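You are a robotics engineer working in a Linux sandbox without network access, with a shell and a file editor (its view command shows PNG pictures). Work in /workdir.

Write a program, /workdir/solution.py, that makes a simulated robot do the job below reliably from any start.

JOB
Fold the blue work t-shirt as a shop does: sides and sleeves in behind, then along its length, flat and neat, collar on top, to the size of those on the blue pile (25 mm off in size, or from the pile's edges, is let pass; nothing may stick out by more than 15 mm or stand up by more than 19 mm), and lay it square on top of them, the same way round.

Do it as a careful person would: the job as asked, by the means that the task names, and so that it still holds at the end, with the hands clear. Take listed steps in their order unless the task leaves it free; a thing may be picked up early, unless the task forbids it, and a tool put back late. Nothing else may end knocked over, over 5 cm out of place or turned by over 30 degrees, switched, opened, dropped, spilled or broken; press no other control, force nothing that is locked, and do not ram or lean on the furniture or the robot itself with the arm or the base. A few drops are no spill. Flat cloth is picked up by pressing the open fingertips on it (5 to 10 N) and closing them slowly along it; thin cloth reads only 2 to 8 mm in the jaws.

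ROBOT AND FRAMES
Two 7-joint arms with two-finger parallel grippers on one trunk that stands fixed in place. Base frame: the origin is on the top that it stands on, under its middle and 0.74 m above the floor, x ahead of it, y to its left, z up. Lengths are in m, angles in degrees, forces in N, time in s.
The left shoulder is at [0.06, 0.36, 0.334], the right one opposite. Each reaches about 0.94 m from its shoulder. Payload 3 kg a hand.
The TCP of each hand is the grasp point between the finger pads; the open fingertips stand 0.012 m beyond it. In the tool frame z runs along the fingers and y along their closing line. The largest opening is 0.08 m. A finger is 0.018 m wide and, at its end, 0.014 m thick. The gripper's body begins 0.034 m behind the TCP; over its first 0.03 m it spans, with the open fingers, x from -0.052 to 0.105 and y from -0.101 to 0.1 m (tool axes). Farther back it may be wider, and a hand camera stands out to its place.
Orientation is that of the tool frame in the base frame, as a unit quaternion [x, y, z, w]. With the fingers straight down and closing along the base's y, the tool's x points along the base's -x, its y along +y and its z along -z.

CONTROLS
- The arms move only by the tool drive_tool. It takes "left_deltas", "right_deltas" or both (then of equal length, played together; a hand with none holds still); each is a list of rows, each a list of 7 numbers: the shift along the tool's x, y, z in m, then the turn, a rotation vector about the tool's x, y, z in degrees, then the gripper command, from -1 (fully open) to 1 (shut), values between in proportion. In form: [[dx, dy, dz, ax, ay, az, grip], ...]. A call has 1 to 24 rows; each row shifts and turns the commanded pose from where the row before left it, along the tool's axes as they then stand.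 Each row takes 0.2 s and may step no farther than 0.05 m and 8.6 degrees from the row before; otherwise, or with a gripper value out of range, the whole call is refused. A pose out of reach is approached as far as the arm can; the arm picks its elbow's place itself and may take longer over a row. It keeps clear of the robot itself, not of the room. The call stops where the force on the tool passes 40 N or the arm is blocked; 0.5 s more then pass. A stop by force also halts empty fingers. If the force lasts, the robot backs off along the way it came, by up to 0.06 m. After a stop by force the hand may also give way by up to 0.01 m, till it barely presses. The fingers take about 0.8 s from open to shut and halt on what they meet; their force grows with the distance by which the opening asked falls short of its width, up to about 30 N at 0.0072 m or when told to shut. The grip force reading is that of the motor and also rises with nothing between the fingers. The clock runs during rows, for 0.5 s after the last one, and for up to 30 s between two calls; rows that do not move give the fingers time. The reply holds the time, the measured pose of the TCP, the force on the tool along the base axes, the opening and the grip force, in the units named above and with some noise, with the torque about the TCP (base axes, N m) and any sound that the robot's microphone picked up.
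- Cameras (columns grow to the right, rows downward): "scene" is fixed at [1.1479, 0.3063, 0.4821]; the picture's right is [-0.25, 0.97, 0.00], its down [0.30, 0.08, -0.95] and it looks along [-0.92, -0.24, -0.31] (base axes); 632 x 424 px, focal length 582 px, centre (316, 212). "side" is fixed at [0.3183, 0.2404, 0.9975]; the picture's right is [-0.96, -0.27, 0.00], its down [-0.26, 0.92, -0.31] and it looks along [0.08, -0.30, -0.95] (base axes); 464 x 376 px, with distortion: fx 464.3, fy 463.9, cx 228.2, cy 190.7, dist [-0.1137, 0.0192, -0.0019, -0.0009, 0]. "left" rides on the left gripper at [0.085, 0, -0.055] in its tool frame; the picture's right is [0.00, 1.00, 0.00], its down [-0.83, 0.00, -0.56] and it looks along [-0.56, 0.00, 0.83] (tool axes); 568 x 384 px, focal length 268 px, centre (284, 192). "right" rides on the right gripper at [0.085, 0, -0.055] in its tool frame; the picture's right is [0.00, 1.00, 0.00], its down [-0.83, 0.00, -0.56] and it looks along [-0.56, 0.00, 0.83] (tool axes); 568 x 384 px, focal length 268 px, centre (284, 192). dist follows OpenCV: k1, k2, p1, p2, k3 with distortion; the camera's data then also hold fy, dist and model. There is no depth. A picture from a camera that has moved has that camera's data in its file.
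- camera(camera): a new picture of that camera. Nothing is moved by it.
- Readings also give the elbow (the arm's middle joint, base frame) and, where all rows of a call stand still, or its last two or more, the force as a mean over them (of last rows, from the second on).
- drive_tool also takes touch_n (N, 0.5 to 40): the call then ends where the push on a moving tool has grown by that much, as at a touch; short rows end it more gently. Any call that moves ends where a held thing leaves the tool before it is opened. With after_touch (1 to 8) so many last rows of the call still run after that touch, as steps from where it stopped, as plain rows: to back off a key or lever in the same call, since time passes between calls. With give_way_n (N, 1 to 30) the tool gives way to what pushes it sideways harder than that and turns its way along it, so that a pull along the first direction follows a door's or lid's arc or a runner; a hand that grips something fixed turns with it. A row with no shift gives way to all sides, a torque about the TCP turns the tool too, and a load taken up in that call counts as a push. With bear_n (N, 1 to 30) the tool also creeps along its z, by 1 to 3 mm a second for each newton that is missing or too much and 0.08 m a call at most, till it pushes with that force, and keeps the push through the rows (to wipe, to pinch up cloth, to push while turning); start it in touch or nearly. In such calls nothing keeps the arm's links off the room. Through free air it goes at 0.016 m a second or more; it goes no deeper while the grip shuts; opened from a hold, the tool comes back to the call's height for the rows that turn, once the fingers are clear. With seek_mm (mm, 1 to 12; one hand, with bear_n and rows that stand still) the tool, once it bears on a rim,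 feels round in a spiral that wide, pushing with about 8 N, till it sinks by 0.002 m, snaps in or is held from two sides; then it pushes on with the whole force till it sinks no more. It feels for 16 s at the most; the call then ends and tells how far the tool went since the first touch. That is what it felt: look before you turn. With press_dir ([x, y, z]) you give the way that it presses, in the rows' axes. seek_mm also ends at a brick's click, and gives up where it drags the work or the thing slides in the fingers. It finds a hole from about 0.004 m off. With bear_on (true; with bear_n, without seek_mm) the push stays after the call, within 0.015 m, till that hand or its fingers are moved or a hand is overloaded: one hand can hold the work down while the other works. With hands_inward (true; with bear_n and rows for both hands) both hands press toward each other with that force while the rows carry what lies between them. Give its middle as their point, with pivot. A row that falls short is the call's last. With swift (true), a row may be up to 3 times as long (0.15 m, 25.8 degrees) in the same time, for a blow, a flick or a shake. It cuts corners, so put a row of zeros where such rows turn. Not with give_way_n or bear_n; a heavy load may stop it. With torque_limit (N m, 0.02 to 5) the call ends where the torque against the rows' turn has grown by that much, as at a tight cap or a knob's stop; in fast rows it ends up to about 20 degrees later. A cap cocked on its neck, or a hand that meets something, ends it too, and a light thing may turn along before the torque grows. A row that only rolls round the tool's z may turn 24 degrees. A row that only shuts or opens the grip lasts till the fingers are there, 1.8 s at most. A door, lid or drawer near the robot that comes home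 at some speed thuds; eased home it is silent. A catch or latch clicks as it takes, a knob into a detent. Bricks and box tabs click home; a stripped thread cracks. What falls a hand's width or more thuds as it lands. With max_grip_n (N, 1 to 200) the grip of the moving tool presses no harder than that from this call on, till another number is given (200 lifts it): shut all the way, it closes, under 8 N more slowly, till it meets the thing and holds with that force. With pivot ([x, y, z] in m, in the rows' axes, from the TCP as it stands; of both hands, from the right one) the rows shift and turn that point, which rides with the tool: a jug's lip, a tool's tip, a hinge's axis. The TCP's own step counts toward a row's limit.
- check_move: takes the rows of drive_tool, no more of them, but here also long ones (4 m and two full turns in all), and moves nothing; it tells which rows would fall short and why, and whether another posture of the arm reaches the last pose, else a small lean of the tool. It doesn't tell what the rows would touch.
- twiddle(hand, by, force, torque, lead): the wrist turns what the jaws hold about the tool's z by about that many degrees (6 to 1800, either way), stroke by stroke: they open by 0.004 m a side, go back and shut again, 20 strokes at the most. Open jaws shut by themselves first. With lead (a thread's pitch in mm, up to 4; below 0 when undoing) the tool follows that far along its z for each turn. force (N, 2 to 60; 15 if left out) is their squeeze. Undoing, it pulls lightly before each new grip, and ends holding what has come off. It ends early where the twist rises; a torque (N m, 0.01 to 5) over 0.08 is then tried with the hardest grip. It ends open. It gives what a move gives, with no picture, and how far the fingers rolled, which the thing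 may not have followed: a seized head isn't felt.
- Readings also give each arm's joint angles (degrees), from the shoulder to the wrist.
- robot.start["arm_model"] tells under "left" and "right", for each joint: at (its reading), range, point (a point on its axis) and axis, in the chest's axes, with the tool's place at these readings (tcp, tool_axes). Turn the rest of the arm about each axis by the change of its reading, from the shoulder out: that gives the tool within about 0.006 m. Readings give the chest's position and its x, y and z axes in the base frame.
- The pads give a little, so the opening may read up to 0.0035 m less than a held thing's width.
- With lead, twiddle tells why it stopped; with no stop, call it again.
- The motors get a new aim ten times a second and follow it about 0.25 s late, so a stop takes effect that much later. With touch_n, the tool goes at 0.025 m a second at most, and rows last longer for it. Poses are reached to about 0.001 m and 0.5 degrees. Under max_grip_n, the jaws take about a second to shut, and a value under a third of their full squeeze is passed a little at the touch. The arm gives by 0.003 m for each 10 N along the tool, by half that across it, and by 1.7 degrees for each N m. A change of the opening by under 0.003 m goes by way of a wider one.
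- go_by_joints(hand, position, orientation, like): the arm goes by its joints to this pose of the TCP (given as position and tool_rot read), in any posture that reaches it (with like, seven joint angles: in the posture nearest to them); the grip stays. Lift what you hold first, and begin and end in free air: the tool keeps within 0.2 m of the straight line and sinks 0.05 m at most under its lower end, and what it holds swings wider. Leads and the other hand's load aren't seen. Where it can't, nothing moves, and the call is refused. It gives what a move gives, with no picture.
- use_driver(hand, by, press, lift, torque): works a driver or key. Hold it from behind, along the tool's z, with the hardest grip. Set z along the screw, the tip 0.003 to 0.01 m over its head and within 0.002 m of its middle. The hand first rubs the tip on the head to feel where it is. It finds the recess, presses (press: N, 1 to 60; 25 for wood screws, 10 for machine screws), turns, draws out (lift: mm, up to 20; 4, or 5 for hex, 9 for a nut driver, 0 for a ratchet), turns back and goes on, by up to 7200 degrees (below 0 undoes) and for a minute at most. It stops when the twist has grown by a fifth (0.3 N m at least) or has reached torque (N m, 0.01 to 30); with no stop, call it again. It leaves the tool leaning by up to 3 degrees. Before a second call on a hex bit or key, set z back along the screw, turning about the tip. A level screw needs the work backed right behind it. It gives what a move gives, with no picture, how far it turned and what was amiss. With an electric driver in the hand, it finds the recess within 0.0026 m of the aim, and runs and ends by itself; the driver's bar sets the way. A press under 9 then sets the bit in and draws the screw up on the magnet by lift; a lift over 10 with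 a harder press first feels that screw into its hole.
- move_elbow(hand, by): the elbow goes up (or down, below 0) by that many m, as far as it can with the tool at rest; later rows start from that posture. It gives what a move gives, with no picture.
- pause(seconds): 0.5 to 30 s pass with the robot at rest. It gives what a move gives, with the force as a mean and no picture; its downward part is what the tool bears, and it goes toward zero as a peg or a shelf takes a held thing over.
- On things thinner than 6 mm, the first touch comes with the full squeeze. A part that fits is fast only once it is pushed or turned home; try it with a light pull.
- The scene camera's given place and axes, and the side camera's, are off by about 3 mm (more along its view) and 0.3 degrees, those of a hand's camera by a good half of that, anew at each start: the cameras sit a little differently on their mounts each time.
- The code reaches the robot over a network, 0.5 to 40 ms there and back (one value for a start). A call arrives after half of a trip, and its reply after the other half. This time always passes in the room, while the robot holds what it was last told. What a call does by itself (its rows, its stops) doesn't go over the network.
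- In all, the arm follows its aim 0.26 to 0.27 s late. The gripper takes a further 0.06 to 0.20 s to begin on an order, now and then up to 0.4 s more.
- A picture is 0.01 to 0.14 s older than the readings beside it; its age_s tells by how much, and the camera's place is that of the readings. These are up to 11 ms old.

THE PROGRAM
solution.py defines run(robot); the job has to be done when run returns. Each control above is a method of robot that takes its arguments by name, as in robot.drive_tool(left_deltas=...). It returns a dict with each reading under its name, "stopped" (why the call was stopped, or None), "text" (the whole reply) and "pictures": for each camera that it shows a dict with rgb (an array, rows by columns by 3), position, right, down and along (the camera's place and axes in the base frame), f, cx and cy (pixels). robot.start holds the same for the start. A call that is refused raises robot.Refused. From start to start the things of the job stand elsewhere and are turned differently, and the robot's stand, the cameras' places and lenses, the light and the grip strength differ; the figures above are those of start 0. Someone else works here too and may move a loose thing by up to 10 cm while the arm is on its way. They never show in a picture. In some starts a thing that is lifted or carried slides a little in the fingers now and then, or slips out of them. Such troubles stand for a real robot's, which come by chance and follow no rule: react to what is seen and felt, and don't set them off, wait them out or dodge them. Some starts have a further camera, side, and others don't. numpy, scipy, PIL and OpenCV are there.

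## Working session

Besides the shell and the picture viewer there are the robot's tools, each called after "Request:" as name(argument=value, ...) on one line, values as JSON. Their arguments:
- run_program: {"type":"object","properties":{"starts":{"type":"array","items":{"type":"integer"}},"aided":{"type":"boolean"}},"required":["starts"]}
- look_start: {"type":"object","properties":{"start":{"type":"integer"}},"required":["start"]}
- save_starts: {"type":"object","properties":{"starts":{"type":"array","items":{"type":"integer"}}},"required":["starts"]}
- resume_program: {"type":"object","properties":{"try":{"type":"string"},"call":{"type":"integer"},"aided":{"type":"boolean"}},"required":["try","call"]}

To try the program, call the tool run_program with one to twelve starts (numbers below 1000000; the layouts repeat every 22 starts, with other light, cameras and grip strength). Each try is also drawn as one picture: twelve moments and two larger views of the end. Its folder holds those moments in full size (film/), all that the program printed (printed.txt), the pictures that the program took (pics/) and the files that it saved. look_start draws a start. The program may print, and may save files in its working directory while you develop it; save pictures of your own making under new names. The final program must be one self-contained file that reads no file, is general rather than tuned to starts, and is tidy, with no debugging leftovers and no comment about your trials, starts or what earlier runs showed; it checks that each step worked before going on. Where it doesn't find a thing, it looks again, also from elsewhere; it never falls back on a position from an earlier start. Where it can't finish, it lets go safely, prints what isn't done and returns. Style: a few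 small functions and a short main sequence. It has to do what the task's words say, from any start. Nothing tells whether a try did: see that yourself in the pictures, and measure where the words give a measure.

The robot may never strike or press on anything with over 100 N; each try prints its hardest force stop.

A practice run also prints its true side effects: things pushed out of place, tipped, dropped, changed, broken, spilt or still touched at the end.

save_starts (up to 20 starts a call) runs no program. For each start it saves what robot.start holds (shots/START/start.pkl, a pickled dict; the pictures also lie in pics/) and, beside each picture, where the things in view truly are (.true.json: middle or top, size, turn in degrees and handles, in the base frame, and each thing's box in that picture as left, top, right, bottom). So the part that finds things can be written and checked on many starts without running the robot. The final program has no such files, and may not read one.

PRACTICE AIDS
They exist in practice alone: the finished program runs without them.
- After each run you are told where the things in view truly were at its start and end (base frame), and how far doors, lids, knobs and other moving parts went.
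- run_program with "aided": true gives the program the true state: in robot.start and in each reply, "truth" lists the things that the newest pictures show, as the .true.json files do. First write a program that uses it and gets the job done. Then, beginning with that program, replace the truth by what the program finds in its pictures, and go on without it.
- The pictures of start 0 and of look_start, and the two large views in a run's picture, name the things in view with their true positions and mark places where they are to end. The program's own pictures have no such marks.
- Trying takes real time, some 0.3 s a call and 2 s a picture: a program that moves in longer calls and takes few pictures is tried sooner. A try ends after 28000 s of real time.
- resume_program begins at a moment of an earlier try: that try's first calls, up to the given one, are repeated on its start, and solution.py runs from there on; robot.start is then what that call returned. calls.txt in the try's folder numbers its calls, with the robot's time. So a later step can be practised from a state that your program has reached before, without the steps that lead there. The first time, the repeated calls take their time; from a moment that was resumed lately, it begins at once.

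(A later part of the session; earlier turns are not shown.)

```bash
cd /workdir; ls; ls runs | tail -5; wc -l fold.py; cat fold.py
```

```text
__pycache__
conf.py
crop.py
exp10.py
exp12.py
exp13.py
exp14.py
exp15.py
exp16.py
exp17.py
exp18.py
exp19.py
exp20.py
exp21.py
exp22.py
exp23.py
exp24.py
exp25.py
fin.py
fin_029.txt
fin_030.txt
fin_031.txt
fitk.py
fold.py
fold_026.py
fold_028.py
fold_029.py
fold_030.py
fold_031.py
hm.py
ids.txt
idx.py
kin.py
kmock.py
lg.sh
lib.py
mock.py
ms.py
opt1.py
pick.py
pics
runs
see.py
sheet.py
sheet0.py
shots
solution.py
stages.py
stages2.py
stages3.py
start0
t.py
tv.py
vis.py
wrap.py
032_start520621
032_start81581
032_start873705
032_start874920
032_start965662
652 fold.py
"""Folds the blue t-shirt as a shop does and lays it on the blue pile.

The shirt is hung from its shoulders, then from the line between one shoulder and the hem, and laid down with both
sides underneath. The strip is lifted where the cross fold belongs and laid back over its own hem end. The pile
stands beyond the right arm's reach, so it is slid up to the shirt, and back to its place with the shirt on top.
"""
import re
from collections import namedtuple

import cv2
import numpy as np
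from scipy import ndimage as ndi
from scipy.spatial.transform import Rotation as Rot

HANDS = ('left', 'right')
SIDE = {'left': 1, 'right': -1}
BASE = {'left': np.array([0.06, 0.36]), 'right': np.array([0.06, -0.36])}
DOWN = Rot.from_quat([0, 1, 0, 0])
OPEN, SHUT = 0.08, 0.0
CELL, CORNER, GRID = 0.002, np.array([-0.25, -0.7]), (500, 950)  # the map of the bench
PILE_TOP = 0.039
PUSH_HEIGHT = 0.0176  # the fingertips clear the bench and meet the lowest shirt of the pile
PILE_SKEW = 3  # the top shirt of the pile lies turned against the lowest, which the fingers square up
WORK = np.array([0.36, -0.16])  # where both hands reach the whole strip
TOLERANCE = 0.025

COLLAR_W, HEM_W, RELAX, TENSION, LIFT, EXTRA, DRAG_Z, DRAG_BACK, HEM_OFF, SHOULDER = -0.008, -0.025, 0.0, 2.2, 0.23, 0.009, 0.16, 0.019, 0.11, 0.125
LEAN, LEAN_END, PUSH_STEP = 14, 0, 0.013

Box = namedtuple('Box', 'centre heading length width mask')


class Trouble(Exception):
    """A step did not work."""


def require(condition, otherwise):
    if not condition:
        raise Trouble(otherwise)


# ---------------------------------------------------------------- poses and motion

def unit(heading):
    return np.array([np.cos(np.radians(heading)), np.sin(np.radians(heading))])


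def axes(heading):
    """Rows: along the heading, and to its left."""
    return np.array([unit(heading), unit(heading + 90)])


def bearing(v):
    return np.degrees(np.arctan2(v[1], v[0]))


def pose(xy, z, yaw, swing=(0, 0), gap=SHUT):
    """Place, yaw (the camera is on the side opposite to it), swing of the fingertips toward x and y, jaw gap."""
    return np.array([xy[0], xy[1], z, yaw, swing[0], swing[1], gap], float)


def shifted(p, dx=0.0, dy=0.0, dz=0.0, gap=None):
    return np.r_[p[:3] + [dx, dy, dz], p[3:6], p[6] if gap is None else gap]


def looking(xy, z, yaw=0, gap=OPEN):
    """The pose in which the hand's camera looks straight down."""
    return pose(xy, z, yaw, -34 * unit(yaw), gap)


def rotation(p):
    swing = np.stack([p[..., 5], -p[..., 4], 0 * p[..., 3]], -1)
    yaw = p[..., 3:4] * [0, 0, 1]
    return Rot.from_rotvec(swing, degrees=True) * Rot.from_rotvec(yaw, degrees=True) * DOWN


def grip(gap):
    return float(np.clip(1 - 2 * gap / OPEN, -1, 1))


def sample(ways, step):
    """Cuts the hands' ways (equally many poses each) into rows that start and end gently."""
    count = len(next(iter(ways.values())))

    def at(way, t):
        poses = np.stack([np.interp(t, range(count), column) for column in way.T], 1)
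        poses[:, 6] = way[np.ceil(t - 1e-9).astype(int), 6]
        return poses

    fine = np.linspace(0, count - 1, 12 * count)
    cost = np.full(len(fine) - 1, 1e-5)
    for way in ways.values():
        poses = at(way, fine)
        turns = rotation(poses)
        cost = np.maximum(cost, np.linalg.norm(np.diff(poses[:, :3], axis=0), axis=1) / step)
        cost = np.maximum(cost, np.degrees((turns[:-1].inv() * turns[1:]).magnitude()) / 8.2)
    total = np.r_[0, np.cumsum(cost)]
    shares = np.cumsum([0.6] + [1] * int(np.ceil(total[-1] - 1.45)) + [0.6, 0.25])
    t = np.interp(shares / shares[-1] * total[-1], total, fine)
    return {hand: at(way, t) for hand, way in ways.items()}


def posture(model, chest, hand, p, shoulder=None):
    """Joint angles for a pose, with the upper arm untwisted or else with this angle of the first joint."""
    azimuth = bearing(p[:2] - BASE[hand])
    first = -SIDE[hand] * azimuth if shoulder is None else shoulder
    angles = np.array([first, 0, -SIDE[hand] * azimuth - first, 130, 0, 50, SIDE[hand] * (p[3] - azimuth)])
    free = np.arange(7) != (2 if shoulder is None else 0)
    for _ in range(30):
        turn, shift, joints = Rot.identity(), chest, []
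        for point, axis, angle in zip(model['point'], model['axis'], np.radians(angles - model['at'])):
            joints.append((turn.apply(point) + shift, turn.apply(axis)))
            turn = turn * Rot.from_rotvec(angle * np.array(axis))
            shift = joints[-1][0] - turn.apply(point)
        tcp, tool = turn.apply(model['tcp']) + shift, turn * Rot.from_matrix(np.transpose(model['tool_axes']))
        jacobian = np.array([np.r_[np.cross(axis, tcp - point), axis] for point, axis in joints]).T * free
        error = np.r_[p[:3] - tcp, (rotation(p) * tool.inv()).as_rotvec()]
        change = np.degrees(jacobian.T @ np.linalg.solve(jacobian @ jacobian.T + 1e-4 * np.eye(6), error))
        angles += change * 15 / max(15, abs(change).max())
        if abs(change).max() < 0.2:
            break
    return np.clip(angles, *np.transpose(model['range']))


class Arms:
    """Moves the hands through poses given in the base frame."""

    def __init__(self, robot):
        self.robot, self.state = robot, robot.start
        self.aim = {h: pose(self.place(h), self.place(h)[2], 0, gap=OPEN) for h in HANDS}

    def place(self, hand):
        return np.array(self.state[hand + '_position'])

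    def now(self, hand):
        return np.r_[self.place(hand), self.aim[hand][3:]]

    def by(self, hands, dx=0.0, dy=0.0, dz=0.0, gap=None):
        return {h: shifted(self.now(h), dx, dy, dz, gap) for h in hands}

    def rows(self, hand, poses):
        """Rows start from the commanded pose, which is the last aim unless the hand was held off it."""
        place, turn, aim = self.place(hand), Rot.from_quat(self.state[hand + '_tool_rot']), self.aim[hand]
        if np.linalg.norm(place - aim[:3]) < 0.003 and (turn.inv() * rotation(aim)).magnitude() < 0.02:
            place, turn = aim[:3], rotation(aim)
        turns = Rot.from_quat(np.vstack([turn.as_quat(), rotation(poses).as_quat()]))
        shifts = turns[:-1].inv().apply(np.diff(np.vstack([place, poses[:, :3]]), axis=0))
        angles = (turns[:-1].inv() * turns[1:]).as_rotvec(degrees=True)
        for part, most in ((shifts, 0.0499), (angles, 8.59)):
            part *= most / np.maximum(most, np.linalg.norm(part, axis=1, keepdims=True))
        return np.c_[shifts, angles, [grip(g) for g in poses[:, 6]]].tolist()

    def follow(self, paths, **options):
        """Drives up to the end or to the first row that is stopped or falls short; gives the poses left over."""
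        count = len(next(iter(paths.values())))
        for part in np.array_split(np.arange(count), -(-count // 24)):
            rows = {h + '_deltas': self.rows(h, path[part]) for h, path in paths.items()}
            self.state = self.robot.drive_tool(**rows, **options)
            early = re.search(r'(?:stopped in|out of reach[^\n]*?) row (\d+)', self.state['text'])
            last = part[int(early.group(1)) - 1 if early else -1]
            self.aim.update({h: path[last] for h, path in paths.items()})
            if early or self.state['stopped']:
                break
        return {h: path[last + 1:] for h, path in paths.items() if last + 1 < count}

    def go(self, *stages, step=0.047, snags=0, **options):
        """Each stage gives a pose for every hand that moves; it goes on after so many stops by force."""
        ways = {h: np.array([stage[h] for stage in stages]) for h in stages[0]}
        for _ in range(10):
            paths = sample({h: np.vstack([self.now(h), way]) for h, way in ways.items()}, step)
            ways = self.follow(paths, **options)
            stopped = self.state['stopped'] or ''
            if 'as much as was asked' in stopped:
                return
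            snags -= bool(stopped)
            require(not stopped or ('force' in stopped and snags >= 0), stopped)
            if not ways:
                return
        raise Trouble('a pose is out of reach')

    def one(self, hand, *poses, **options):
        self.go(*({hand: p} for p in poses), **options)

    def swing_to(self, hand, p, shoulder=None):
        """Goes by the joints into a posture in which the elbow stays clear of the wall, or else straight."""
        like = posture(self.robot.start['arm_model'][hand], np.array(self.state['chest position']), hand, p, shoulder)
        try:
            self.state = self.robot.go_by_joints(hand=hand, position=p[:3].tolist(),
                                                 orientation=rotation(p).as_quat().tolist(), like=like.tolist())
            self.aim[hand] = shifted(p, gap=self.aim[hand][6])
        except self.robot.Refused:
            self.one(hand, p)

    def jaws(self, hands, gaps, **options):
        rows = [[0, 0, 0, 0, 0, 0, grip(g)] for g in gaps]
        self.state = self.robot.drive_tool(**{h + '_deltas': rows for h in hands}, **options)
        self.aim.update({h: shifted(self.aim[h], gap=gaps[-1]) for h in hands})

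    def pinch(self, hands, z):
        """Presses the open fingertips on the cloth and closes them along it; gives the thinnest reading."""
        self.go({h: shifted(self.now(h), dz=z - self.place(h)[2]) for h in hands}, step=0.015)
        self.jaws(hands, [self.aim[hands[0]][6]] * 3 + [SHUT], bear_n=6)
        return min(self.state[h + '_width'] for h in hands)

    def look(self, hand):
        return self.robot.camera(camera=hand)['pictures'][hand]

    def park(self, hand):
        self.swing_to(hand, pose([0.52, 0.44 * SIDE[hand]], 0.25, -30 * SIDE[hand], gap=OPEN))

    def withdraw(self):
        """Sets down whatever is held, opens the hands and takes them aside."""
        shut = [h for h in HANDS if self.aim[h][6] == SHUT]
        if shut:
            self.go({h: shifted(self.now(h), dz=min(0, 0.08 - self.place(h)[2])) for h in shut})
            self.jaws(shut, [0.05])
        self.go({h: shifted(self.now(h), dz=max(0, 0.16 - self.place(h)[2])) for h in HANDS})
        for hand in sorted(HANDS, key=lambda h: -self.place(h)[0]):
            self.park(hand)


# ---------------------------------------------------------------- seeing

def cells(points):
    return np.moveaxis((np.asarray(points) - CORNER) / CELL, -1, 0)


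def onto_bench(picture, image, z):
    """Map of the bench from an image of the picture's size, taken to lie in the plane at height z."""
    frame = np.array([picture[k] for k in ('right', 'down', 'along')])
    to_camera = np.c_[CELL * frame[:, 1], CELL * frame[:, 0], frame @ (np.r_[CORNER, z] - picture['position'])]
    lens = np.array([[picture['f'], 0, picture['cx'] - 0.5], [0, picture['f'], picture['cy'] - 0.5], [0, 0, 1]])
    return cv2.warpPerspective(image, lens @ to_camera, GRID[::-1], flags=cv2.INTER_LINEAR | cv2.WARP_INVERSE_MAP)


def blue_at(picture, z):
    rgb = cv2.GaussianBlur(picture['rgb'].astype('f4'), (0, 0), 0.7)
    return onto_bench(picture, (rgb[..., 2] - rgb[..., 0]) / (rgb[..., 2] + rgb[..., 0] + 12), z) > 0.13


def middle(mask):
    return np.argwhere(mask).mean(0) * CELL + CORNER


def patches(picture, around, *heights):
    """Shirt-sized blue patches, the nearest first; they fill all these heights, which cuts off side faces."""
    masks = [ndi.binary_fill_holes(ndi.binary_closing(blue_at(picture, z))) for z in heights]
    labels, _ = ndi.label(ndi.binary_opening(np.all(masks, axis=0), iterations=2))
    found = [labels == k for k, size in enumerate(np.bincount(labels.ravel())) if k and size * CELL ** 2 > 0.03]
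    return sorted(found, key=lambda mask: np.linalg.norm(middle(mask) - around))


def search(arms, hand, views, around, heights, accept, otherwise):
    """Looks from one view after the other for a patch that accept makes something of."""
    for view in views:
        if np.abs(arms.now(hand) - view)[:6].max() > 0.01:
            arms.swing_to(hand, view)
        for mask in patches(arms.look(hand), around, *heights):
            found = accept(mask)
            if found is not None:
                return found
    raise Trouble(otherwise)


def confirm(arms, hand, mask, z, radius):
    """Looks once more just before a touch, since a thing may be moved while the arm is on its way."""
    picture = arms.look(hand)
    clear = np.zeros(picture['rgb'].shape[:2], 'f4')
    clear[:int(0.62 * len(clear))] = 1
    near = np.linalg.norm(np.indices(GRID).T - cells(arms.place(hand)[:2]), axis=-1).T * CELL < radius
    watched = near & (onto_bench(picture, clear, z) > 0.9) & ~ndi.binary_erosion(mask, iterations=14)
    changed = watched & (blue_at(picture, z) != mask)
    require(not ndi.binary_erosion(changed, iterations=5).any(), 'things do not lie where they were seen')


def outline(mask):
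    points = max(cv2.findContours(mask.astype('u1'), cv2.RETR_EXTERNAL, cv2.CHAIN_APPROX_NONE)[0], key=len)
    return ndi.gaussian_filter1d(points[:, 0, ::-1] * CELL + CORNER, 1, axis=0, mode='wrap')


def edge(mask, point, direction, reach=0.06):
    """The first cloth point on a line through the point, coming along the direction."""
    line = point + np.arange(-reach, reach, 0.0005)[:, None] * direction
    inside = ndi.map_coordinates(mask.astype('f4'), cells(line), order=1) > 0.5
    require(inside.any(), 'the cloth has no edge where it should')
    return line[inside.argmax()]


def box(mask, heading=None):
    """Rectangle from the collar tips to the far end; without a heading to go by, the emptier end is the collar."""
    points = outline(mask)
    chords = (np.roll(points, 12, axis=0) - points) @ [1, 1j]
    options = np.angle((chords ** 4).sum(), deg=True) / 4 + np.array([-90, 0, 90, 180])
    if heading is None:
        heading = max(options, key=lambda a: middle(mask) @ unit(a) - (points @ unit(a)).min())
    heading += min((options - heading + 180) % 360 - 180, key=abs)
    along, across = (points @ axes(heading).T).T
    ends = np.array([np.percentile(along, [0.3, 98]), np.percentile(across, [5, 95])])
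    return Box(ends.mean(1) @ axes(heading), heading, *np.diff(ends).ravel(), mask)


def sides(shirt, down):
    """The shirt's left and right edge, this far down from its collar tips."""
    along, across = axes(shirt.heading)
    return [edge(shirt.mask, shirt.centre + (down - shirt.length / 2) * along, -s * across, 0.22) for s in (1, -1)]
< truncated lines 368-424 >
....expected = arms, None, (BASE['left'] + [0.2, 0.3], None)
        self.see()
        self.length, self.width = self.box.length + 0.02, self.box.width + 0.008

    def see(self):
        around, heading = self.expected

        def accept(mask):
            pile = box(mask, heading)
            return pile if pile.centre[1] > 0.08 and 0.3 < pile.length < 0.44 and 0.23 < pile.width < 0.36 else None

        views = [looking([np.clip(x + 0.13, 0.32, 0.52), min(y, 0.72)], 0.48)
                 for x, y in (around, (0.2, 0.72), (0.38, 0.55), (0.38, 0.25))]
        self.box = search(self.arms, 'left', views, around, [0.01, PILE_TOP - 0.01], accept, 'the pile is not found')
        self.expected = self.box[:2]

    def way(self, side, centre, heading):
        """Poses of two fingertips that steer the pile along one arc; side is their way as seen from its heading."""
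        pile = self.box
        turn = np.radians(heading - pile.heading) or 1e-6
        chord = (centre - pile.centre) @ [1, 1j]
        skew = np.angle(chord / np.exp(1j * (np.radians(pile.heading + side) + turn / 2)))
        excess = skew - np.clip(skew, -0.45, 0.45)
        chord, skew = chord * np.exp(-1j * excess) * max(np.cos(excess), 0.05), skew - excess
        depth, breadth = np.array([self.length, self.width])[::-1 if side % 180 else 1] / 2
        bend = 2 * np.sin(turn / 2) / abs(chord)
        offset = np.clip(-0.024 * bend / np.cos(skew) - depth * np.tan(skew), 0.06 - breadth, breadth - 0.06)
        way = []
        for t, back in [(0, 0.05)] + [(t, 0.013 - 0.008 * t) for t in np.linspace(0, 1, 13)] + [(1, 0.045)]:
            moved = chord * np.expm1(1j * turn * t) / np.expm1(1j * turn)
            ahead = pile.heading + side + np.degrees(turn) * t
            tips = pile.centre + [moved.real, moved.imag] + np.array([-depth - back, offset]) @ axes(ahead)
            lean = np.interp(np.linalg.norm(tips - BASE['left']), [0.67, 0.77], [LEAN, 4]) * (abs(side) != 180 or LEAN_END)
            way.append(pose(tips, PUSH_HEIGHT, ahead - 180, lean * unit(ahead), OPEN))
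        way = np.array(way)
        way[:, 3] -= 360 * np.round((way[7, 3] - bearing(way[7, :2] - BASE['left']) + 45) / 360)
        require(np.linalg.norm(way[:, :2] - BASE['left'], axis=1).min() > 0.23, 'the pile is too near the arm')
        return way

    def push(self, side, centre, heading):
        """Pushes the lowest shirt, with the hand leaning back so that it clears what lies on top."""
        arms, way = self.arms, self.way(side, centre, heading)
        arms.swing_to('left', hover(way[0]))
        if self.home is None:
            confirm(arms, 'left', self.box.mask, 0.03, 0.3)
        arms.one('left', shifted(way[0], dz=0.035), way[0], step=0.03)
        self.home, self.expected = self.home or self.box, (centre, (heading + self.box.heading) / 2)
        arms.one('left', *way[1:], step=PUSH_STEP, snags=6)
        arms.one('left', shifted(arms.now('left'), dz=0.05), hover(arms.now('left')))
        self.see()
        require(np.linalg.norm(self.box.centre - centre) < 0.1 and abs(self.box.heading - heading) < 16,
                'the pile does not follow the push')

    def fetch(self, centre):
        """Turns the pile so that its collar points to the right, and brings it to this place."""
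        self.see()
        if self.box.heading < 40:
            self.push(90, *halfway(self.home or self.box))
        if self.box.heading < 75:
            (x, y), ahead = self.box.centre, max(0.375 - self.box.centre[0], 0.1)
            self.push(-90, np.array([x + ahead, y - ahead * (0.6 if y > 0.83 else 0.3)]), 90)
        self.push(180, centre, 90 - PILE_SKEW)
        require(np.linalg.norm(self.box.centre - centre) < 0.035, 'the pile does not come up to the shirt')

    def put_back(self):
        """Pushes the pile past the arm's foot and turns it back to where it stood."""
        home = self.home
        centre, heading = halfway(home)
        ahead = max(0.39 - centre[0], 0.14)
        self.see()
        if self.box.heading > 72 and self.box.centre[1] < 0.62:
            self.push(0, centre + [ahead, -0.315 * ahead], 90)
        if self.box.heading > 72:
            self.push(90, centre, heading)
        if self.box.heading > home.heading + 16:
            self.push(-90, home.centre, home.heading)
        for _ in range(2):
            miss = home.centre - self.box.centre
            if np.linalg.norm(miss) > TOLERANCE:
                self.push(90 * round((bearing(miss) - self.box.heading) / 90), home.centre, self.box.heading)
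        require(np.linalg.norm(home.centre - self.box.centre) < 0.04, 'the pile is not back in its place')


# ---------------------------------------------------------------- folding

def slide_out(arms):
    """Finds the collar, and slides the heap away from the left arm's foot till both shoulders can be reached."""
    views = [looking([0.40, 0.05], 0.42), looking([0.46, 0.14], 0.46), looking([0.44, -0.15], 0.48)]
    arms.park('left')
    for _ in range(3):
        mask, origin, heading = search(arms, 'right', views, [0.33, 0.05], [0.004], find_collar, 'no collar is found')
        slides = np.arange(0, 0.6, 0.005)
        shoulder = origin + np.array([0.045, 0.135]) @ axes(heading) + slides[:, None] * unit(heading)
        room = np.linalg.norm(shoulder - BASE['left'], axis=1)
        if room[0] > 0.30:
            return mask, origin, heading

        def over(z):
            return {'left': pose(origin + [0.215, 0.11] @ axes(heading), z, heading + 45),
                    'right': pose(origin + [0.16, -0.19] @ axes(heading), z, heading + 70)}

        arms.go(over(0.14), over(0.032))
        for hand in HANDS:
            arms.go(arms.by([hand], dz=-0.022), step=0.005, touch_n=2)
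        arms.go(arms.by(HANDS, *slides[np.argmax(room > 0.325)] * unit(heading)), step=0.018, bear_n=3)
        arms.go(arms.by(HANDS, dz=0.08), {'left': pose([0.55, 0.34], 0.16, heading + 45, gap=0.05), 'right': views[0]})
    raise Trouble('the shoulders stay out of reach')


def spread(arms):
    """Hangs the shirt from its shoulders and lays its lower half out; the right hand keeps its shoulder."""
    mask, origin, heading = slide_out(arms)
    spots = {h: edge(mask, origin + [0.033, s] @ axes(heading), unit(heading)) + 0.012 * unit(heading)
             for h, s in (('left', 0.15), ('right', -SHOULDER))}
    half = np.linalg.norm(spots['left'] - spots['right']) / 2

    def over(dx, z):
        return {h: pose(spots[h] + [dx, 0], z, heading - 90 * SIDE[h], gap=0.05) for h in HANDS}

    def both(centre, z, a, left=0, right=0):
        return {h: pose(centre + SIDE[h] * half * unit(a + 90), z, a - 90 * SIDE[h], lean * unit(a))
                for h, lean in (('left', left), ('right', right))}

    arms.swing_to('left', over(0.04, 0.13)['left'], shoulder=55)
    arms.go(over(0.03, 0.1), over(0.01, 0.06))
    for hand in HANDS:
        confirm(arms, hand, mask, 0.004, 0.06)
    arms.go(over(0, 0.035))
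    require(arms.pinch(HANDS, 0.0165) > 0.0015, 'the shoulders are not in the fingers')
    top = np.array([0.32, 0.05])
    arms.go(both((spots['left'] + spots['right']) / 2 + [0.05, -0.03], 0.1, heading),
            both([0.42, 0.04], 0.4, 20, 0, 10), both(top, 0.69, 100, 0, 40))
    arms.jaws(HANDS, [SHUT] * 2)
    arms.go(both(top - 0.07 * unit(100), 0.6, 100, -10, 35), both(top - 0.31 * unit(100), 0.34, 100, -25, 5))
    arms.jaws(['left'], [0.05])
    arms.go({**arms.by(['left'], -0.01, 0.04, 0.09), **arms.by(['right'], 0.02, -0.03, -0.02)},
            {'left': looking([0.47, 0.12], 0.40), 'right': pose([0.53, -0.36], 0.22, 180)})


def find_hem(mask):
    """The place on the hem straight below the held shoulder, if the hem lies spread."""
    rim = outline(mask)
    near, far = (rim[np.argmax(rim @ unit(a))] for a in (140, 55))
    if 0.28 < np.linalg.norm(far - near) < 0.52 and near[1] < 0.25:
        return edge(mask, (near + far) / 2 + HEM_OFF * unit(bearing(far - near)), -unit(100), 0.1)


def take_hem(arms):
    """The left hand pinches both layers of the hem into a ridge that runs toward the held shoulder."""
    views = [looking([0.47, 0.12], 0.40), looking([0.45, 0.2], 0.46)]
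    hem = search(arms, 'left', views, WORK, [0.004], find_hem, 'the hem does not lie spread')
    for inset, gap in ((0.028, 0.06), (0.04, OPEN), (0.052, OPEN)):
        arms.one('left', *(pose(hem - inset * unit(100), z, -80, gap=gap) for z in (0.09, 0.035)))
        if arms.pinch(['left'], 0.0165) > 0.0037:
            return
        arms.jaws(['left'], [OPEN])
    raise Trouble('the hem is not in the fingers')


def fold_sides(arms, width):
    """Lifts the shirt by the line from shoulder to hem and lays it down with both sides underneath."""
    reach = {'left': width + HEM_W, 'right': width + COLLAR_W}
    near, yaw = {'left': 0.22, 'right': 0.2}, {'left': -90, 'right': 180}

    def line(half, x, z, lean, ahead=0.0, up=0.0, y=WORK[1]):
        return {h: pose([near[h] + x + ahead * reach[h], y + SIDE[h] * half], z + up * reach[h], yaw[h], (-lean, 0))
                for h in HANDS}

    left, right = arms.place('left'), arms.place('right')
    half = min(0.28, np.linalg.norm(left - right) / 2)
    arms.go(line(half, 0.29, 0.22, 0, y=(left[1] + right[1]) / 2), line(0.28, 0.28, 0.54, 5))
    arms.go(line(0.35, 0.28, 0.54, 5), step=0.005, touch_n=TENSION)
    half = (arms.place('left')[1] - arms.place('right')[1]) / 2 - RELAX
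    arms.go(line(half, 0.15, 0.15, 25, up=1), line(half, 0, 0, 46, up=1), step=0.04)
    arms.go(line(half, 0, 0, 22, 0.46, 0.58), line(half, -0.005, 0.022, 0, 1), step=0.035)

    def off(dz, gap):
        return {**arms.by(['left'], 0.02, 0, dz, gap), **arms.by(['right'], 0, -0.02, dz, gap)}

    arms.go(off(0, 0.04), step=0.008)
    arms.go(off(0.05, 0.06), {'left': looking([0.45, -0.09], 0.42), 'right': pose([0.55, -0.48], 0.2, 180, gap=0.06)})


def pair(spots, z, shift=(0, 0), gap=SHUT):
    """Both hands across the shirt; they lean where the inner one reaches past the other arm."""
    inner, outer = sorted(HANDS, key=lambda h: spots[h][0])
    past = np.clip((SIDE[outer] * (spots[inner][1] + shift[1]) - 0.08) / 0.22, 0, 1)
    swing = {inner: (-8 * past, SIDE[outer] * past * max(8, 100 * z)), outer: (-10 - 10 * past, 0)}
    return {h: pose(spots[h] + shift, z, -180 * SIDE[h], swing[h], gap) for h in HANDS}


def let_go(arms):
    """Opens both hands away from the cross fold, so that the pinched cloth falls flat."""
    arms.go(arms.by(HANDS, dy=0.018, gap=0.036), step=0.008)
    arms.go(arms.by(HANDS, dy=0.012, dz=0.02), arms.by(HANDS, dy=0.012, dz=0.06), step=0.025)


def fold_length(arms, length, width):
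    """Lifts the strip where the fold belongs and lays it back with the hem end underneath."""
    strip = see_folded(arms, (0.56, 0.76), width, 'the sides are not folded in')
    along, across = axes(strip.heading)
    spots = {h: side - SIDE[h] * 0.025 * across for h, side in zip(HANDS, sides(strip, length + EXTRA))}
    arms.swing_to('left', pair(spots, 0.15)['left'])
    arms.go(*(pair(spots, z, gap=0.06) for z in (0.15, 0.09, 0.04)))
    require(arms.pinch(HANDS, 0.02) > 0.003, 'the strip is not in the fingers')
    y = (spots['left'][1] + spots['right'][1]) / 2
    back, end = max(0.02 - LIFT, -0.33 - y), -0.045 - y
    arms.go(pair(spots, LIFT, back * along), step=0.04)
    arms.go(pair(spots, LIFT, (end + 0.05 - LIFT) * along), pair(spots, 0.035, end * along), step=0.035)
    let_go(arms)
    arms.go({'left': pose([0.27, 0], 0.2, -180, gap=OPEN), 'right': pose([0.6, -0.22], 0.17, 180, gap=OPEN)},
            {'left': pose([0.36, 0.02], 0.25, -150, gap=OPEN), 'right': pose([0.62, -0.5], 0.18, 180, gap=OPEN)})


def see_packet(arms, pile):
    return see_folded(arms, (pile.length - 0.05, pile.length + 0.06), pile.width, 'the shirt is not folded to size')


def lay_on_pile(arms, pile):
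    """Takes the cross fold by its corners and draws the shirt onto the pile that lies ahead of it."""
    packet = see_packet(arms, pile)
    along, across = axes(packet.heading)
    spots = {h: edge(packet.mask, side + 0.05 * along + SIDE[h] * 0.03 * across, -along) - 0.025 * along
             for h, side in zip(HANDS[::-1], sides(packet, packet.length - 0.05))}
    goals = {}
    for hand in HANDS:
        gathered = DRAG_BACK - 0.004 * SIDE[hand] + (packet.length - pile.length) / 4
        within = axes(packet.heading) @ (spots[hand] - packet.centre) - [gathered, 0]
        goals[hand] = pile.box.centre + within @ axes(pile.box.heading)

    def at(share, z, gap=SHUT):
        return pair({h: spots[h] + share * (goals[h] - spots[h]) for h in HANDS}, z, gap=gap)

    arms.swing_to('left', shifted(at(0, 0.15)['left'], 0.1, 0.08))
    arms.swing_to('right', at(0, 0.15)['right'])
    arms.go(at(0, 0.15, OPEN), at(0, 0.05, OPEN))
    require(arms.pinch(HANDS, 0.025) > 0.004, 'the fold is not in the fingers')
    arms.go(at(0.02, 0.07), at(0.15, DRAG_Z), at(1 - (DRAG_Z - 0.072) / 0.4, DRAG_Z), at(1, PILE_TOP + 0.033), step=0.03)
    let_go(arms)
    arms.go({'left': pose([0.6, 0.45], 0.2, -180, gap=OPEN), 'right': pose([0.28, 0.2], 0.2, 180, gap=OPEN)},
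            {'left': pose([0.6, 0.55], 0.25, -150, gap=OPEN), 'right': looking([0.28, 0.14], 0.4, 180)})


def check_stack(arms, pile):
    """The outline of pile and shirt together must be nearly that of the pile alone."""
    views = [looking([0.28, y], 0.4, 180) for y in (0.14, 0.05)]
    stack = search(arms, 'right', views, pile.box.centre, [0.02, PILE_TOP + 0.015], lambda mask: box(mask, 90),
                   'the shirt is not seen on the pile')
    arms.park('right')
    beyond = abs((outline(stack.mask) - pile.box.centre) @ axes(pile.box.heading).T).max(0)
    require((beyond - [pile.length / 2, pile.width / 2] < TOLERANCE).all(), 'the shirt is not square on the pile')


# ---------------------------------------------------------------- the job

def retry(arms, step, *args):
    """Runs a step that begins by looking, up to three times."""
    for tries_left in (2, 1, 0):
        try:
            return step(*args)
        except Trouble:
            if not tries_left:
                raise
            arms.withdraw()


def fold_and_stack(arms, pile):
    retry(arms, spread, arms)
    take_hem(arms)
    fold_sides(arms, pile.width)
    retry(arms, fold_length, arms, pile.length, pile.width)
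    packet = see_packet(arms, pile)
    retry(arms, pile.fetch, packet.centre + [0, (packet.length + pile.length) / 2 + 0.04])
    retry(arms, lay_on_pile, arms, pile)
    check_stack(arms, pile)


def run(robot):
    arms, pile = Arms(robot), None
    try:
        pile = Pile(arms)
        fold_and_stack(arms, pile)
    except Trouble as why:
        print('The shirt is not neatly on the pile:', why)
        arms.withdraw()
    try:
        if pile and pile.home:
            retry(arms, pile.put_back)
    except Trouble as why:
        print('The pile is not put back:', why)
        arms.withdraw()
```

```bash
cd /workdir; cat wrap.py; echo ------; cat exp23.py; echo ------; cat exp25.py; echo -----; cat fin.py; echo ----; cat kmock.py
```

```text
"""logging stand-in around the robot, for experiments"""
import sys,time,traceback,inspect,numpy as np,builtins
sys.path.insert(0,'/workdir')
import fold
np.set_printoptions(precision=3,suppress=True,linewidth=200)
def log(*a):
    with open('log.txt','a') as f: builtins.print(*a,file=f)
def startid(robot):
    ids=eval(open('/workdir/ids.txt').read()); p=robot.start['left_position'][:2]
    return min(ids,key=lambda k:np.hypot(ids[k][0]-p[0],ids[k][1]-p[1]))
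SKIP=('search','see_work','see_folded','see','retry','accept')
def frames():
    return [f for f in inspect.stack(0) if f.filename.endswith('fold.py') and not isinstance(f.frame.f_locals.get('self'),fold.Arms) and not f.function.startswith('<') and f.function not in SKIP]
def stage():
    S=frames(); return f'{S[0].function}:{S[0].lineno}' if S else ''
class Logged:
    def __init__(s,robot,film=()):
        s.robot=robot; s.start=robot.start; s.Refused=robot.Refused; s.n=0; s.k=0; s.t0=time.time(); s.film=film; s.hook=None
    def call(s,name,**kw):
        s.n+=1
        if s.hook: kw=s.hook(name,kw) or kw
        try: r=getattr(s.robot,name)(**kw)
        except s.Refused as e: log(f'[{s.n}] {stage()} {name} REFUSED {str(e)[:200]}'); raise
        if name=='camera':
            T=r.get('truth'); T=(T['things'] if isinstance(T,dict) else T) or []
            log(f"  pic {s.k} {kw['camera']} {stage()}",*[('top',t['top_z']) if 'blue' in t['name'] else (t['centre'],t['yaw']) for t in T if kw['camera']!='scene' or 'blue' in t['name']]); s.k+=1; return r
        s.last=r; H=[h for h in fold.HANDS if h+'_deltas' in kw or kw.get('hand')==h]
        log(f"[{s.n} {time.time()-s.t0:.0f}s {r['time_s']:.1f}] {stage()} {'J' if name=='go_by_joints' else ''}",*[f"{h[0]}{np.round(r[h+'_position'],3).tolist()} F{np.round(r[h+'_contact_force']).astype(int).tolist() if np.linalg.norm(r[h+'_contact_force'])>2.5 else ''} w{r[h+'_width']*1e3:.1f} q{np.round(r[h+'_joint angles']).astype(int).tolist()}".replace(', ',',') for h in H])
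        for l in r['text'].split('\n'):
            if l and not l.startswith(('hardest' if not r['stopped'] else 'zz','time_s','left_','right_','chest','stops so far')) and 'joints allow' not in l and 'as much as was asked' not in l: log('    !',l[:160])
        if name=='drive_tool' and stage().split(':')[0] in s.film: s.call('camera',camera='scene')
        return r
    def __getattr__(s,name): return lambda **kw:s.call(name,**kw)
def traced(name,keep):
    f=getattr(fold,name)
    def g(*a,**k):
        r=f(*a,**k); log('   ',name,*([np.round(np.array(x,float),3) for x in r[keep]] if r is not None else [None])); return r
    setattr(fold,name,g)
traced('box',slice(0,4)); traced('find_collar',slice(1,3))
_pw=fold.Pile.way
def _way(self,s,c,h): log('    GOAL',s,np.round(c,3),round(h,1)); return _pw(self,s,c,h)
fold.Pile.way=_way
_init=fold.Trouble.__init__
def _trouble(self,*a): log('    TROUBLE',stage(),*a); _init(self,*a)
fold.Trouble.__init__=_trouble
def lenient(name):
    f=getattr(fold,name)
    def g(*a):
        try: return f(*a)
        except fold.Trouble: pass
    setattr(fold,name,g)
def stereo(where):
    look=fold.Arms.look
    def two(self,hand):
        p=look(self,hand); names=[f.function for f in frames()]
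        if '/'.join(names[:2]) in where:
            self.one(hand,fold.shifted(self.now(hand),dy=0.1 if hand=='left' else -0.1)); look(self,hand)
        return p
    fold.Arms.look=two
def guarded(f,*a):
    try: return f(*a)
    except Exception as e: log('EXC',repr(e)[:200],[f'{f.name}:{f.lineno}' for f in traceback.extract_tb(e.__traceback__)])
def last_look(robot):
    arms=fold.Arms(robot); arms.state=robot.last; p=arms.place('left'); arms.aim['left']=fold.looking(p,p[2],0)
    arms.one('left',fold.looking(p[:2]+[0,0.04],0.42,0)); arms.look('left'); arms.one('left',fold.looking(p[:2]-[0,0.06],0.42,0)); arms.look('left')
------
import sys; sys.path.insert(0,'/workdir')
from wrap import *
import fold
stereo(['fold_length/fold_and_stack','see_packet/fold_and_stack','check_stack/fold_and_stack'])
def job(robot):
    log(startid(robot),{})
    fold.run(robot); last_look(robot)
def run(robot): guarded(job,Logged(robot))
------
import sys; sys.path.insert(0,'/workdir')
from wrap import *
import fold
from fold import HANDS,pair,SHUT
stereo(['fold_length/fold_and_stack','see_packet/fold_and_stack','check_stack/fold_and_stack'])
orig=fold.let_go; S=[0]
def let_go(arms):
    if 'lay_on_pile' not in [f.function for f in frames()]: return orig(arms)
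    spots={h:arms.aim[h][:2]+[0,0.015] for h in HANDS}
    orig(arms)
    def note(t): log('   AFTER',t); arms.robot.camera(camera='scene')
    def P(z,dx=0,dy=0): return pair(spots,z,(dx,dy))
    def pat(dx,dy=0):
        arms.go(P(0.105,dx,dy)); arms.go(P(0.062,dx,dy),step=0.02); arms.jaws(HANDS,[SHUT]*2,bear_n=5); arms.go(P(0.105,dx,dy),step=0.03); note(f'{dx},{dy}')
    note('base')
    for dx,dy in [[(0,0),(0.03,0),(-0.028,0),(-0.028,-0.13),(0.03,-0.13),(0.03,-0.22),(-0.028,-0.22)],[(-0.02,0),(0.025,0),(0,-0.1),(0,-0.18),(0,-0.25)]][S[0]%2]: pat(dx,dy)
    arms.go(P(0.135))
fold.let_go=let_go
BASE=dict(LEAN=14,LEAN_END=0,PUSH_STEP=0.013,PUSH_HEIGHT=0.0176)
VS=[dict(LEAN_END=1),dict(LEAN_END=1,LEAN=20),dict(LEAN_END=1,PUSH_STEP=0.008),dict(LEAN_END=1,PUSH_HEIGHT=0.0168)]
fetch=fold.Pile.fetch
def cycles(self,centre):
    fold.Pile.fetch=fetch
    for k in range(8):
        v=(k+S[0])%4; vars(fold).update(BASE); vars(fold).update(VS[v]); log('CYCLE',v)
        try: fetch(self,centre); self.put_back()
        except fold.Trouble: self.arms.withdraw(); fold.retry(self.arms,self.put_back)
    vars(fold).update(BASE); vars(fold).update(VS[0]); log('CYCLE',0); fetch(self,centre)
fold.Pile.fetch=cycles
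def job(robot):
    S[0]=robot.start.get('n',0) or int(abs(robot.start['left_position'][2])*1e4)%4; log(startid(robot),S[0])
    fold.run(robot); last_look(robot)
def run(robot): guarded(job,Logged(robot))
-----
"""fin.py RUN : final pose of the shirt against the top slab; truth lines in runs/RUN.txt: start mid(x y) neck(x y) slab(x y yaw)"""
import sys,re,numpy as np,fold
run=sys.argv[1]
for l in open(f'fin_{run}.txt'):
    v=[float(a) for a in l.split()]; s=int(v[0]); A=fold.axes(v[7]-90); c=np.array(v[5:7])
    L=open(f'runs/{run}_start{s}/log.txt').read()
    print(s,'mid',np.round(A@(np.array(v[1:3])-c)*1e3),'neck',np.round(A@(np.array(v[3:5])-c)*1e3),L.split('\n')[0])
----
"""kmock.py START: runs solution.py on a kinematic model with a made-up bench picture"""
import sys,os,pickle,json,numpy as np,kin,cv2,inspect
from scipy.spatial.transform import Rotation as Rot
import fold,wrap,vis,ms
H=fold.HANDS
class K:
    class Refused(Exception): pass
    def __init__(s,i): s.start=pickle.load(open(f'/workdir/shots/{i}/start.pkl','rb')); s.r=dict(s.start,text='',stopped=None)
    def drive_tool(s,left_deltas=None,right_deltas=None,**kw):
        r=dict(s.r); rows={'left':left_deltas,'right':right_deltas}; st={h:[np.array(r[h+'_position']),Rot.from_quat(r[h+'_tool_rot']),np.array(r[h+'_joint angles'],float)] for h in H}; worst={}; E=0; n=len(left_deltas or right_deltas)
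        assert 1<=n<=24 and (not(left_deltas and right_deltas) or len(left_deltas)==len(right_deltas))
        for i in range(n):
            for h in H:
                if not rows[h]: continue
                a=rows[h][i]; assert np.linalg.norm(a[:3])<=0.05 and np.linalg.norm(a[3:6])<=8.6
                p,R,q=st[h]; p=p+R.apply(a[:3]); R=R*Rot.from_rotvec(a[3:6],degrees=True); q2,e=kin.ik(h,q,p,R); E=max(E,e); st[h]=[p,R,q2]; r[h+'_width']=max(0.005,0.04*(1-a[6]))
            for k,v in kin.clear({h:st[h][2] for h in H}).items():
                if v[0]<worst.get(k,(9,))[0]: worst[k]=(*v,i)
        for h in H: r[h+'_position'],r[h+'_tool_rot'],r[h+'_joint angles']=st[h][0].tolist(),st[h][1].as_quat().tolist(),st[h][2]
        bad={k:f'{v[0]:.3f} {v[1]} row{v[2]}' for k,v in worst.items() if v[0]<(0.0 if 'bench' in k else 0.02)}
        r['text']=f'?? {bad} '+('short %.3f'%E if E>0.002 else '') if bad or E>0.002 else ''; r['time_s']+=0.2*n+0.5; s.r=r; return r
    def go_by_joints(s,hand,position,orientation,like=None):
        r=dict(s.r); r[hand+'_position']=list(position); r[hand+'_tool_rot']=list(orientation); r['time_s']+=2.5
        r[hand+'_joint angles'],e=kin.ik(hand,like,np.array(position),Rot.from_quat(orientation),it=80)
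        bad={k:f'{v[0]:.3f} {v[1]}' for k,v in kin.clear({h:np.array(r[h+'_joint angles']) for h in H}).items() if v[0]<0.02}
        r['text']=f'?? {bad} {e:.3f}' if bad or e>0.002 else ''; s.r=r; return r
    def pause(s,seconds): return s.r
    def camera(s,camera): return {'pictures':{camera:None}}
def rect(c,a,L,W):
    q=(np.stack(np.meshgrid(*map(np.arange,fold.GRID),indexing='ij'),-1)*fold.CELL+fold.CORNER-c)@fold.axes(a).T
    return (abs(q[...,0])<L/2)&(abs(q[...,1])<W/2)
def fake(i):
    """made-up masks by stage"""
    last=[]; push=fold.Pile.push; n=[0]
    def patch(picture,point,*heights):
        names=[f.function for f in inspect.stack(0)]
        if 'see' in names and not last: return [rect(np.array([0.28,0.63]),3,0.352,0.278)]
        if 'see' in names: return [rect(np.array(last[-1][0]),last[-1][1],0.352,0.278)]
        if 'slide_out' in names: return [rect([0.33,0.03],-34,0.3,0.42)]
        if 'take_hem' in names: return [rect([0.37,-0.12],100,0.42,0.36)]
        if 'fold_length' in names: return [rect([0.365,-0.15],90,0.675,0.28)]
        if 'see_packet' in names: return [rect([0.365,-0.205],90,0.38,0.285)]
        return [rect(point,90,0.372,0.286)]
    def collar(mask): n[0]+=1; return mask,(np.array([0.128,0.191]) if n[0]==1 else np.array([0.23,0.119])),-34.
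    edge=fold.edge
    def edge2(mask,point,direction,reach=0.06): return point if 'spread' in [f.function for f in inspect.stack(0)] else edge(mask,point,direction,reach)
    fold.find_collar=collar; fold.edge=edge2; fold.confirm=lambda *a:None
    fold.patches=patch; fold.Pile.push=lambda self,s,c,h:(last.append((c,h)),push(self,s,c,h))[1]
if __name__=='__main__':
    i=int(sys.argv[1]); fake(i); import solution
    os.makedirs(f'runs/999_start{i}',exist_ok=True); os.chdir(f'runs/999_start{i}'); open('log.txt','w').close(); solution.run(K(i)); print(open('log.txt').read())
```

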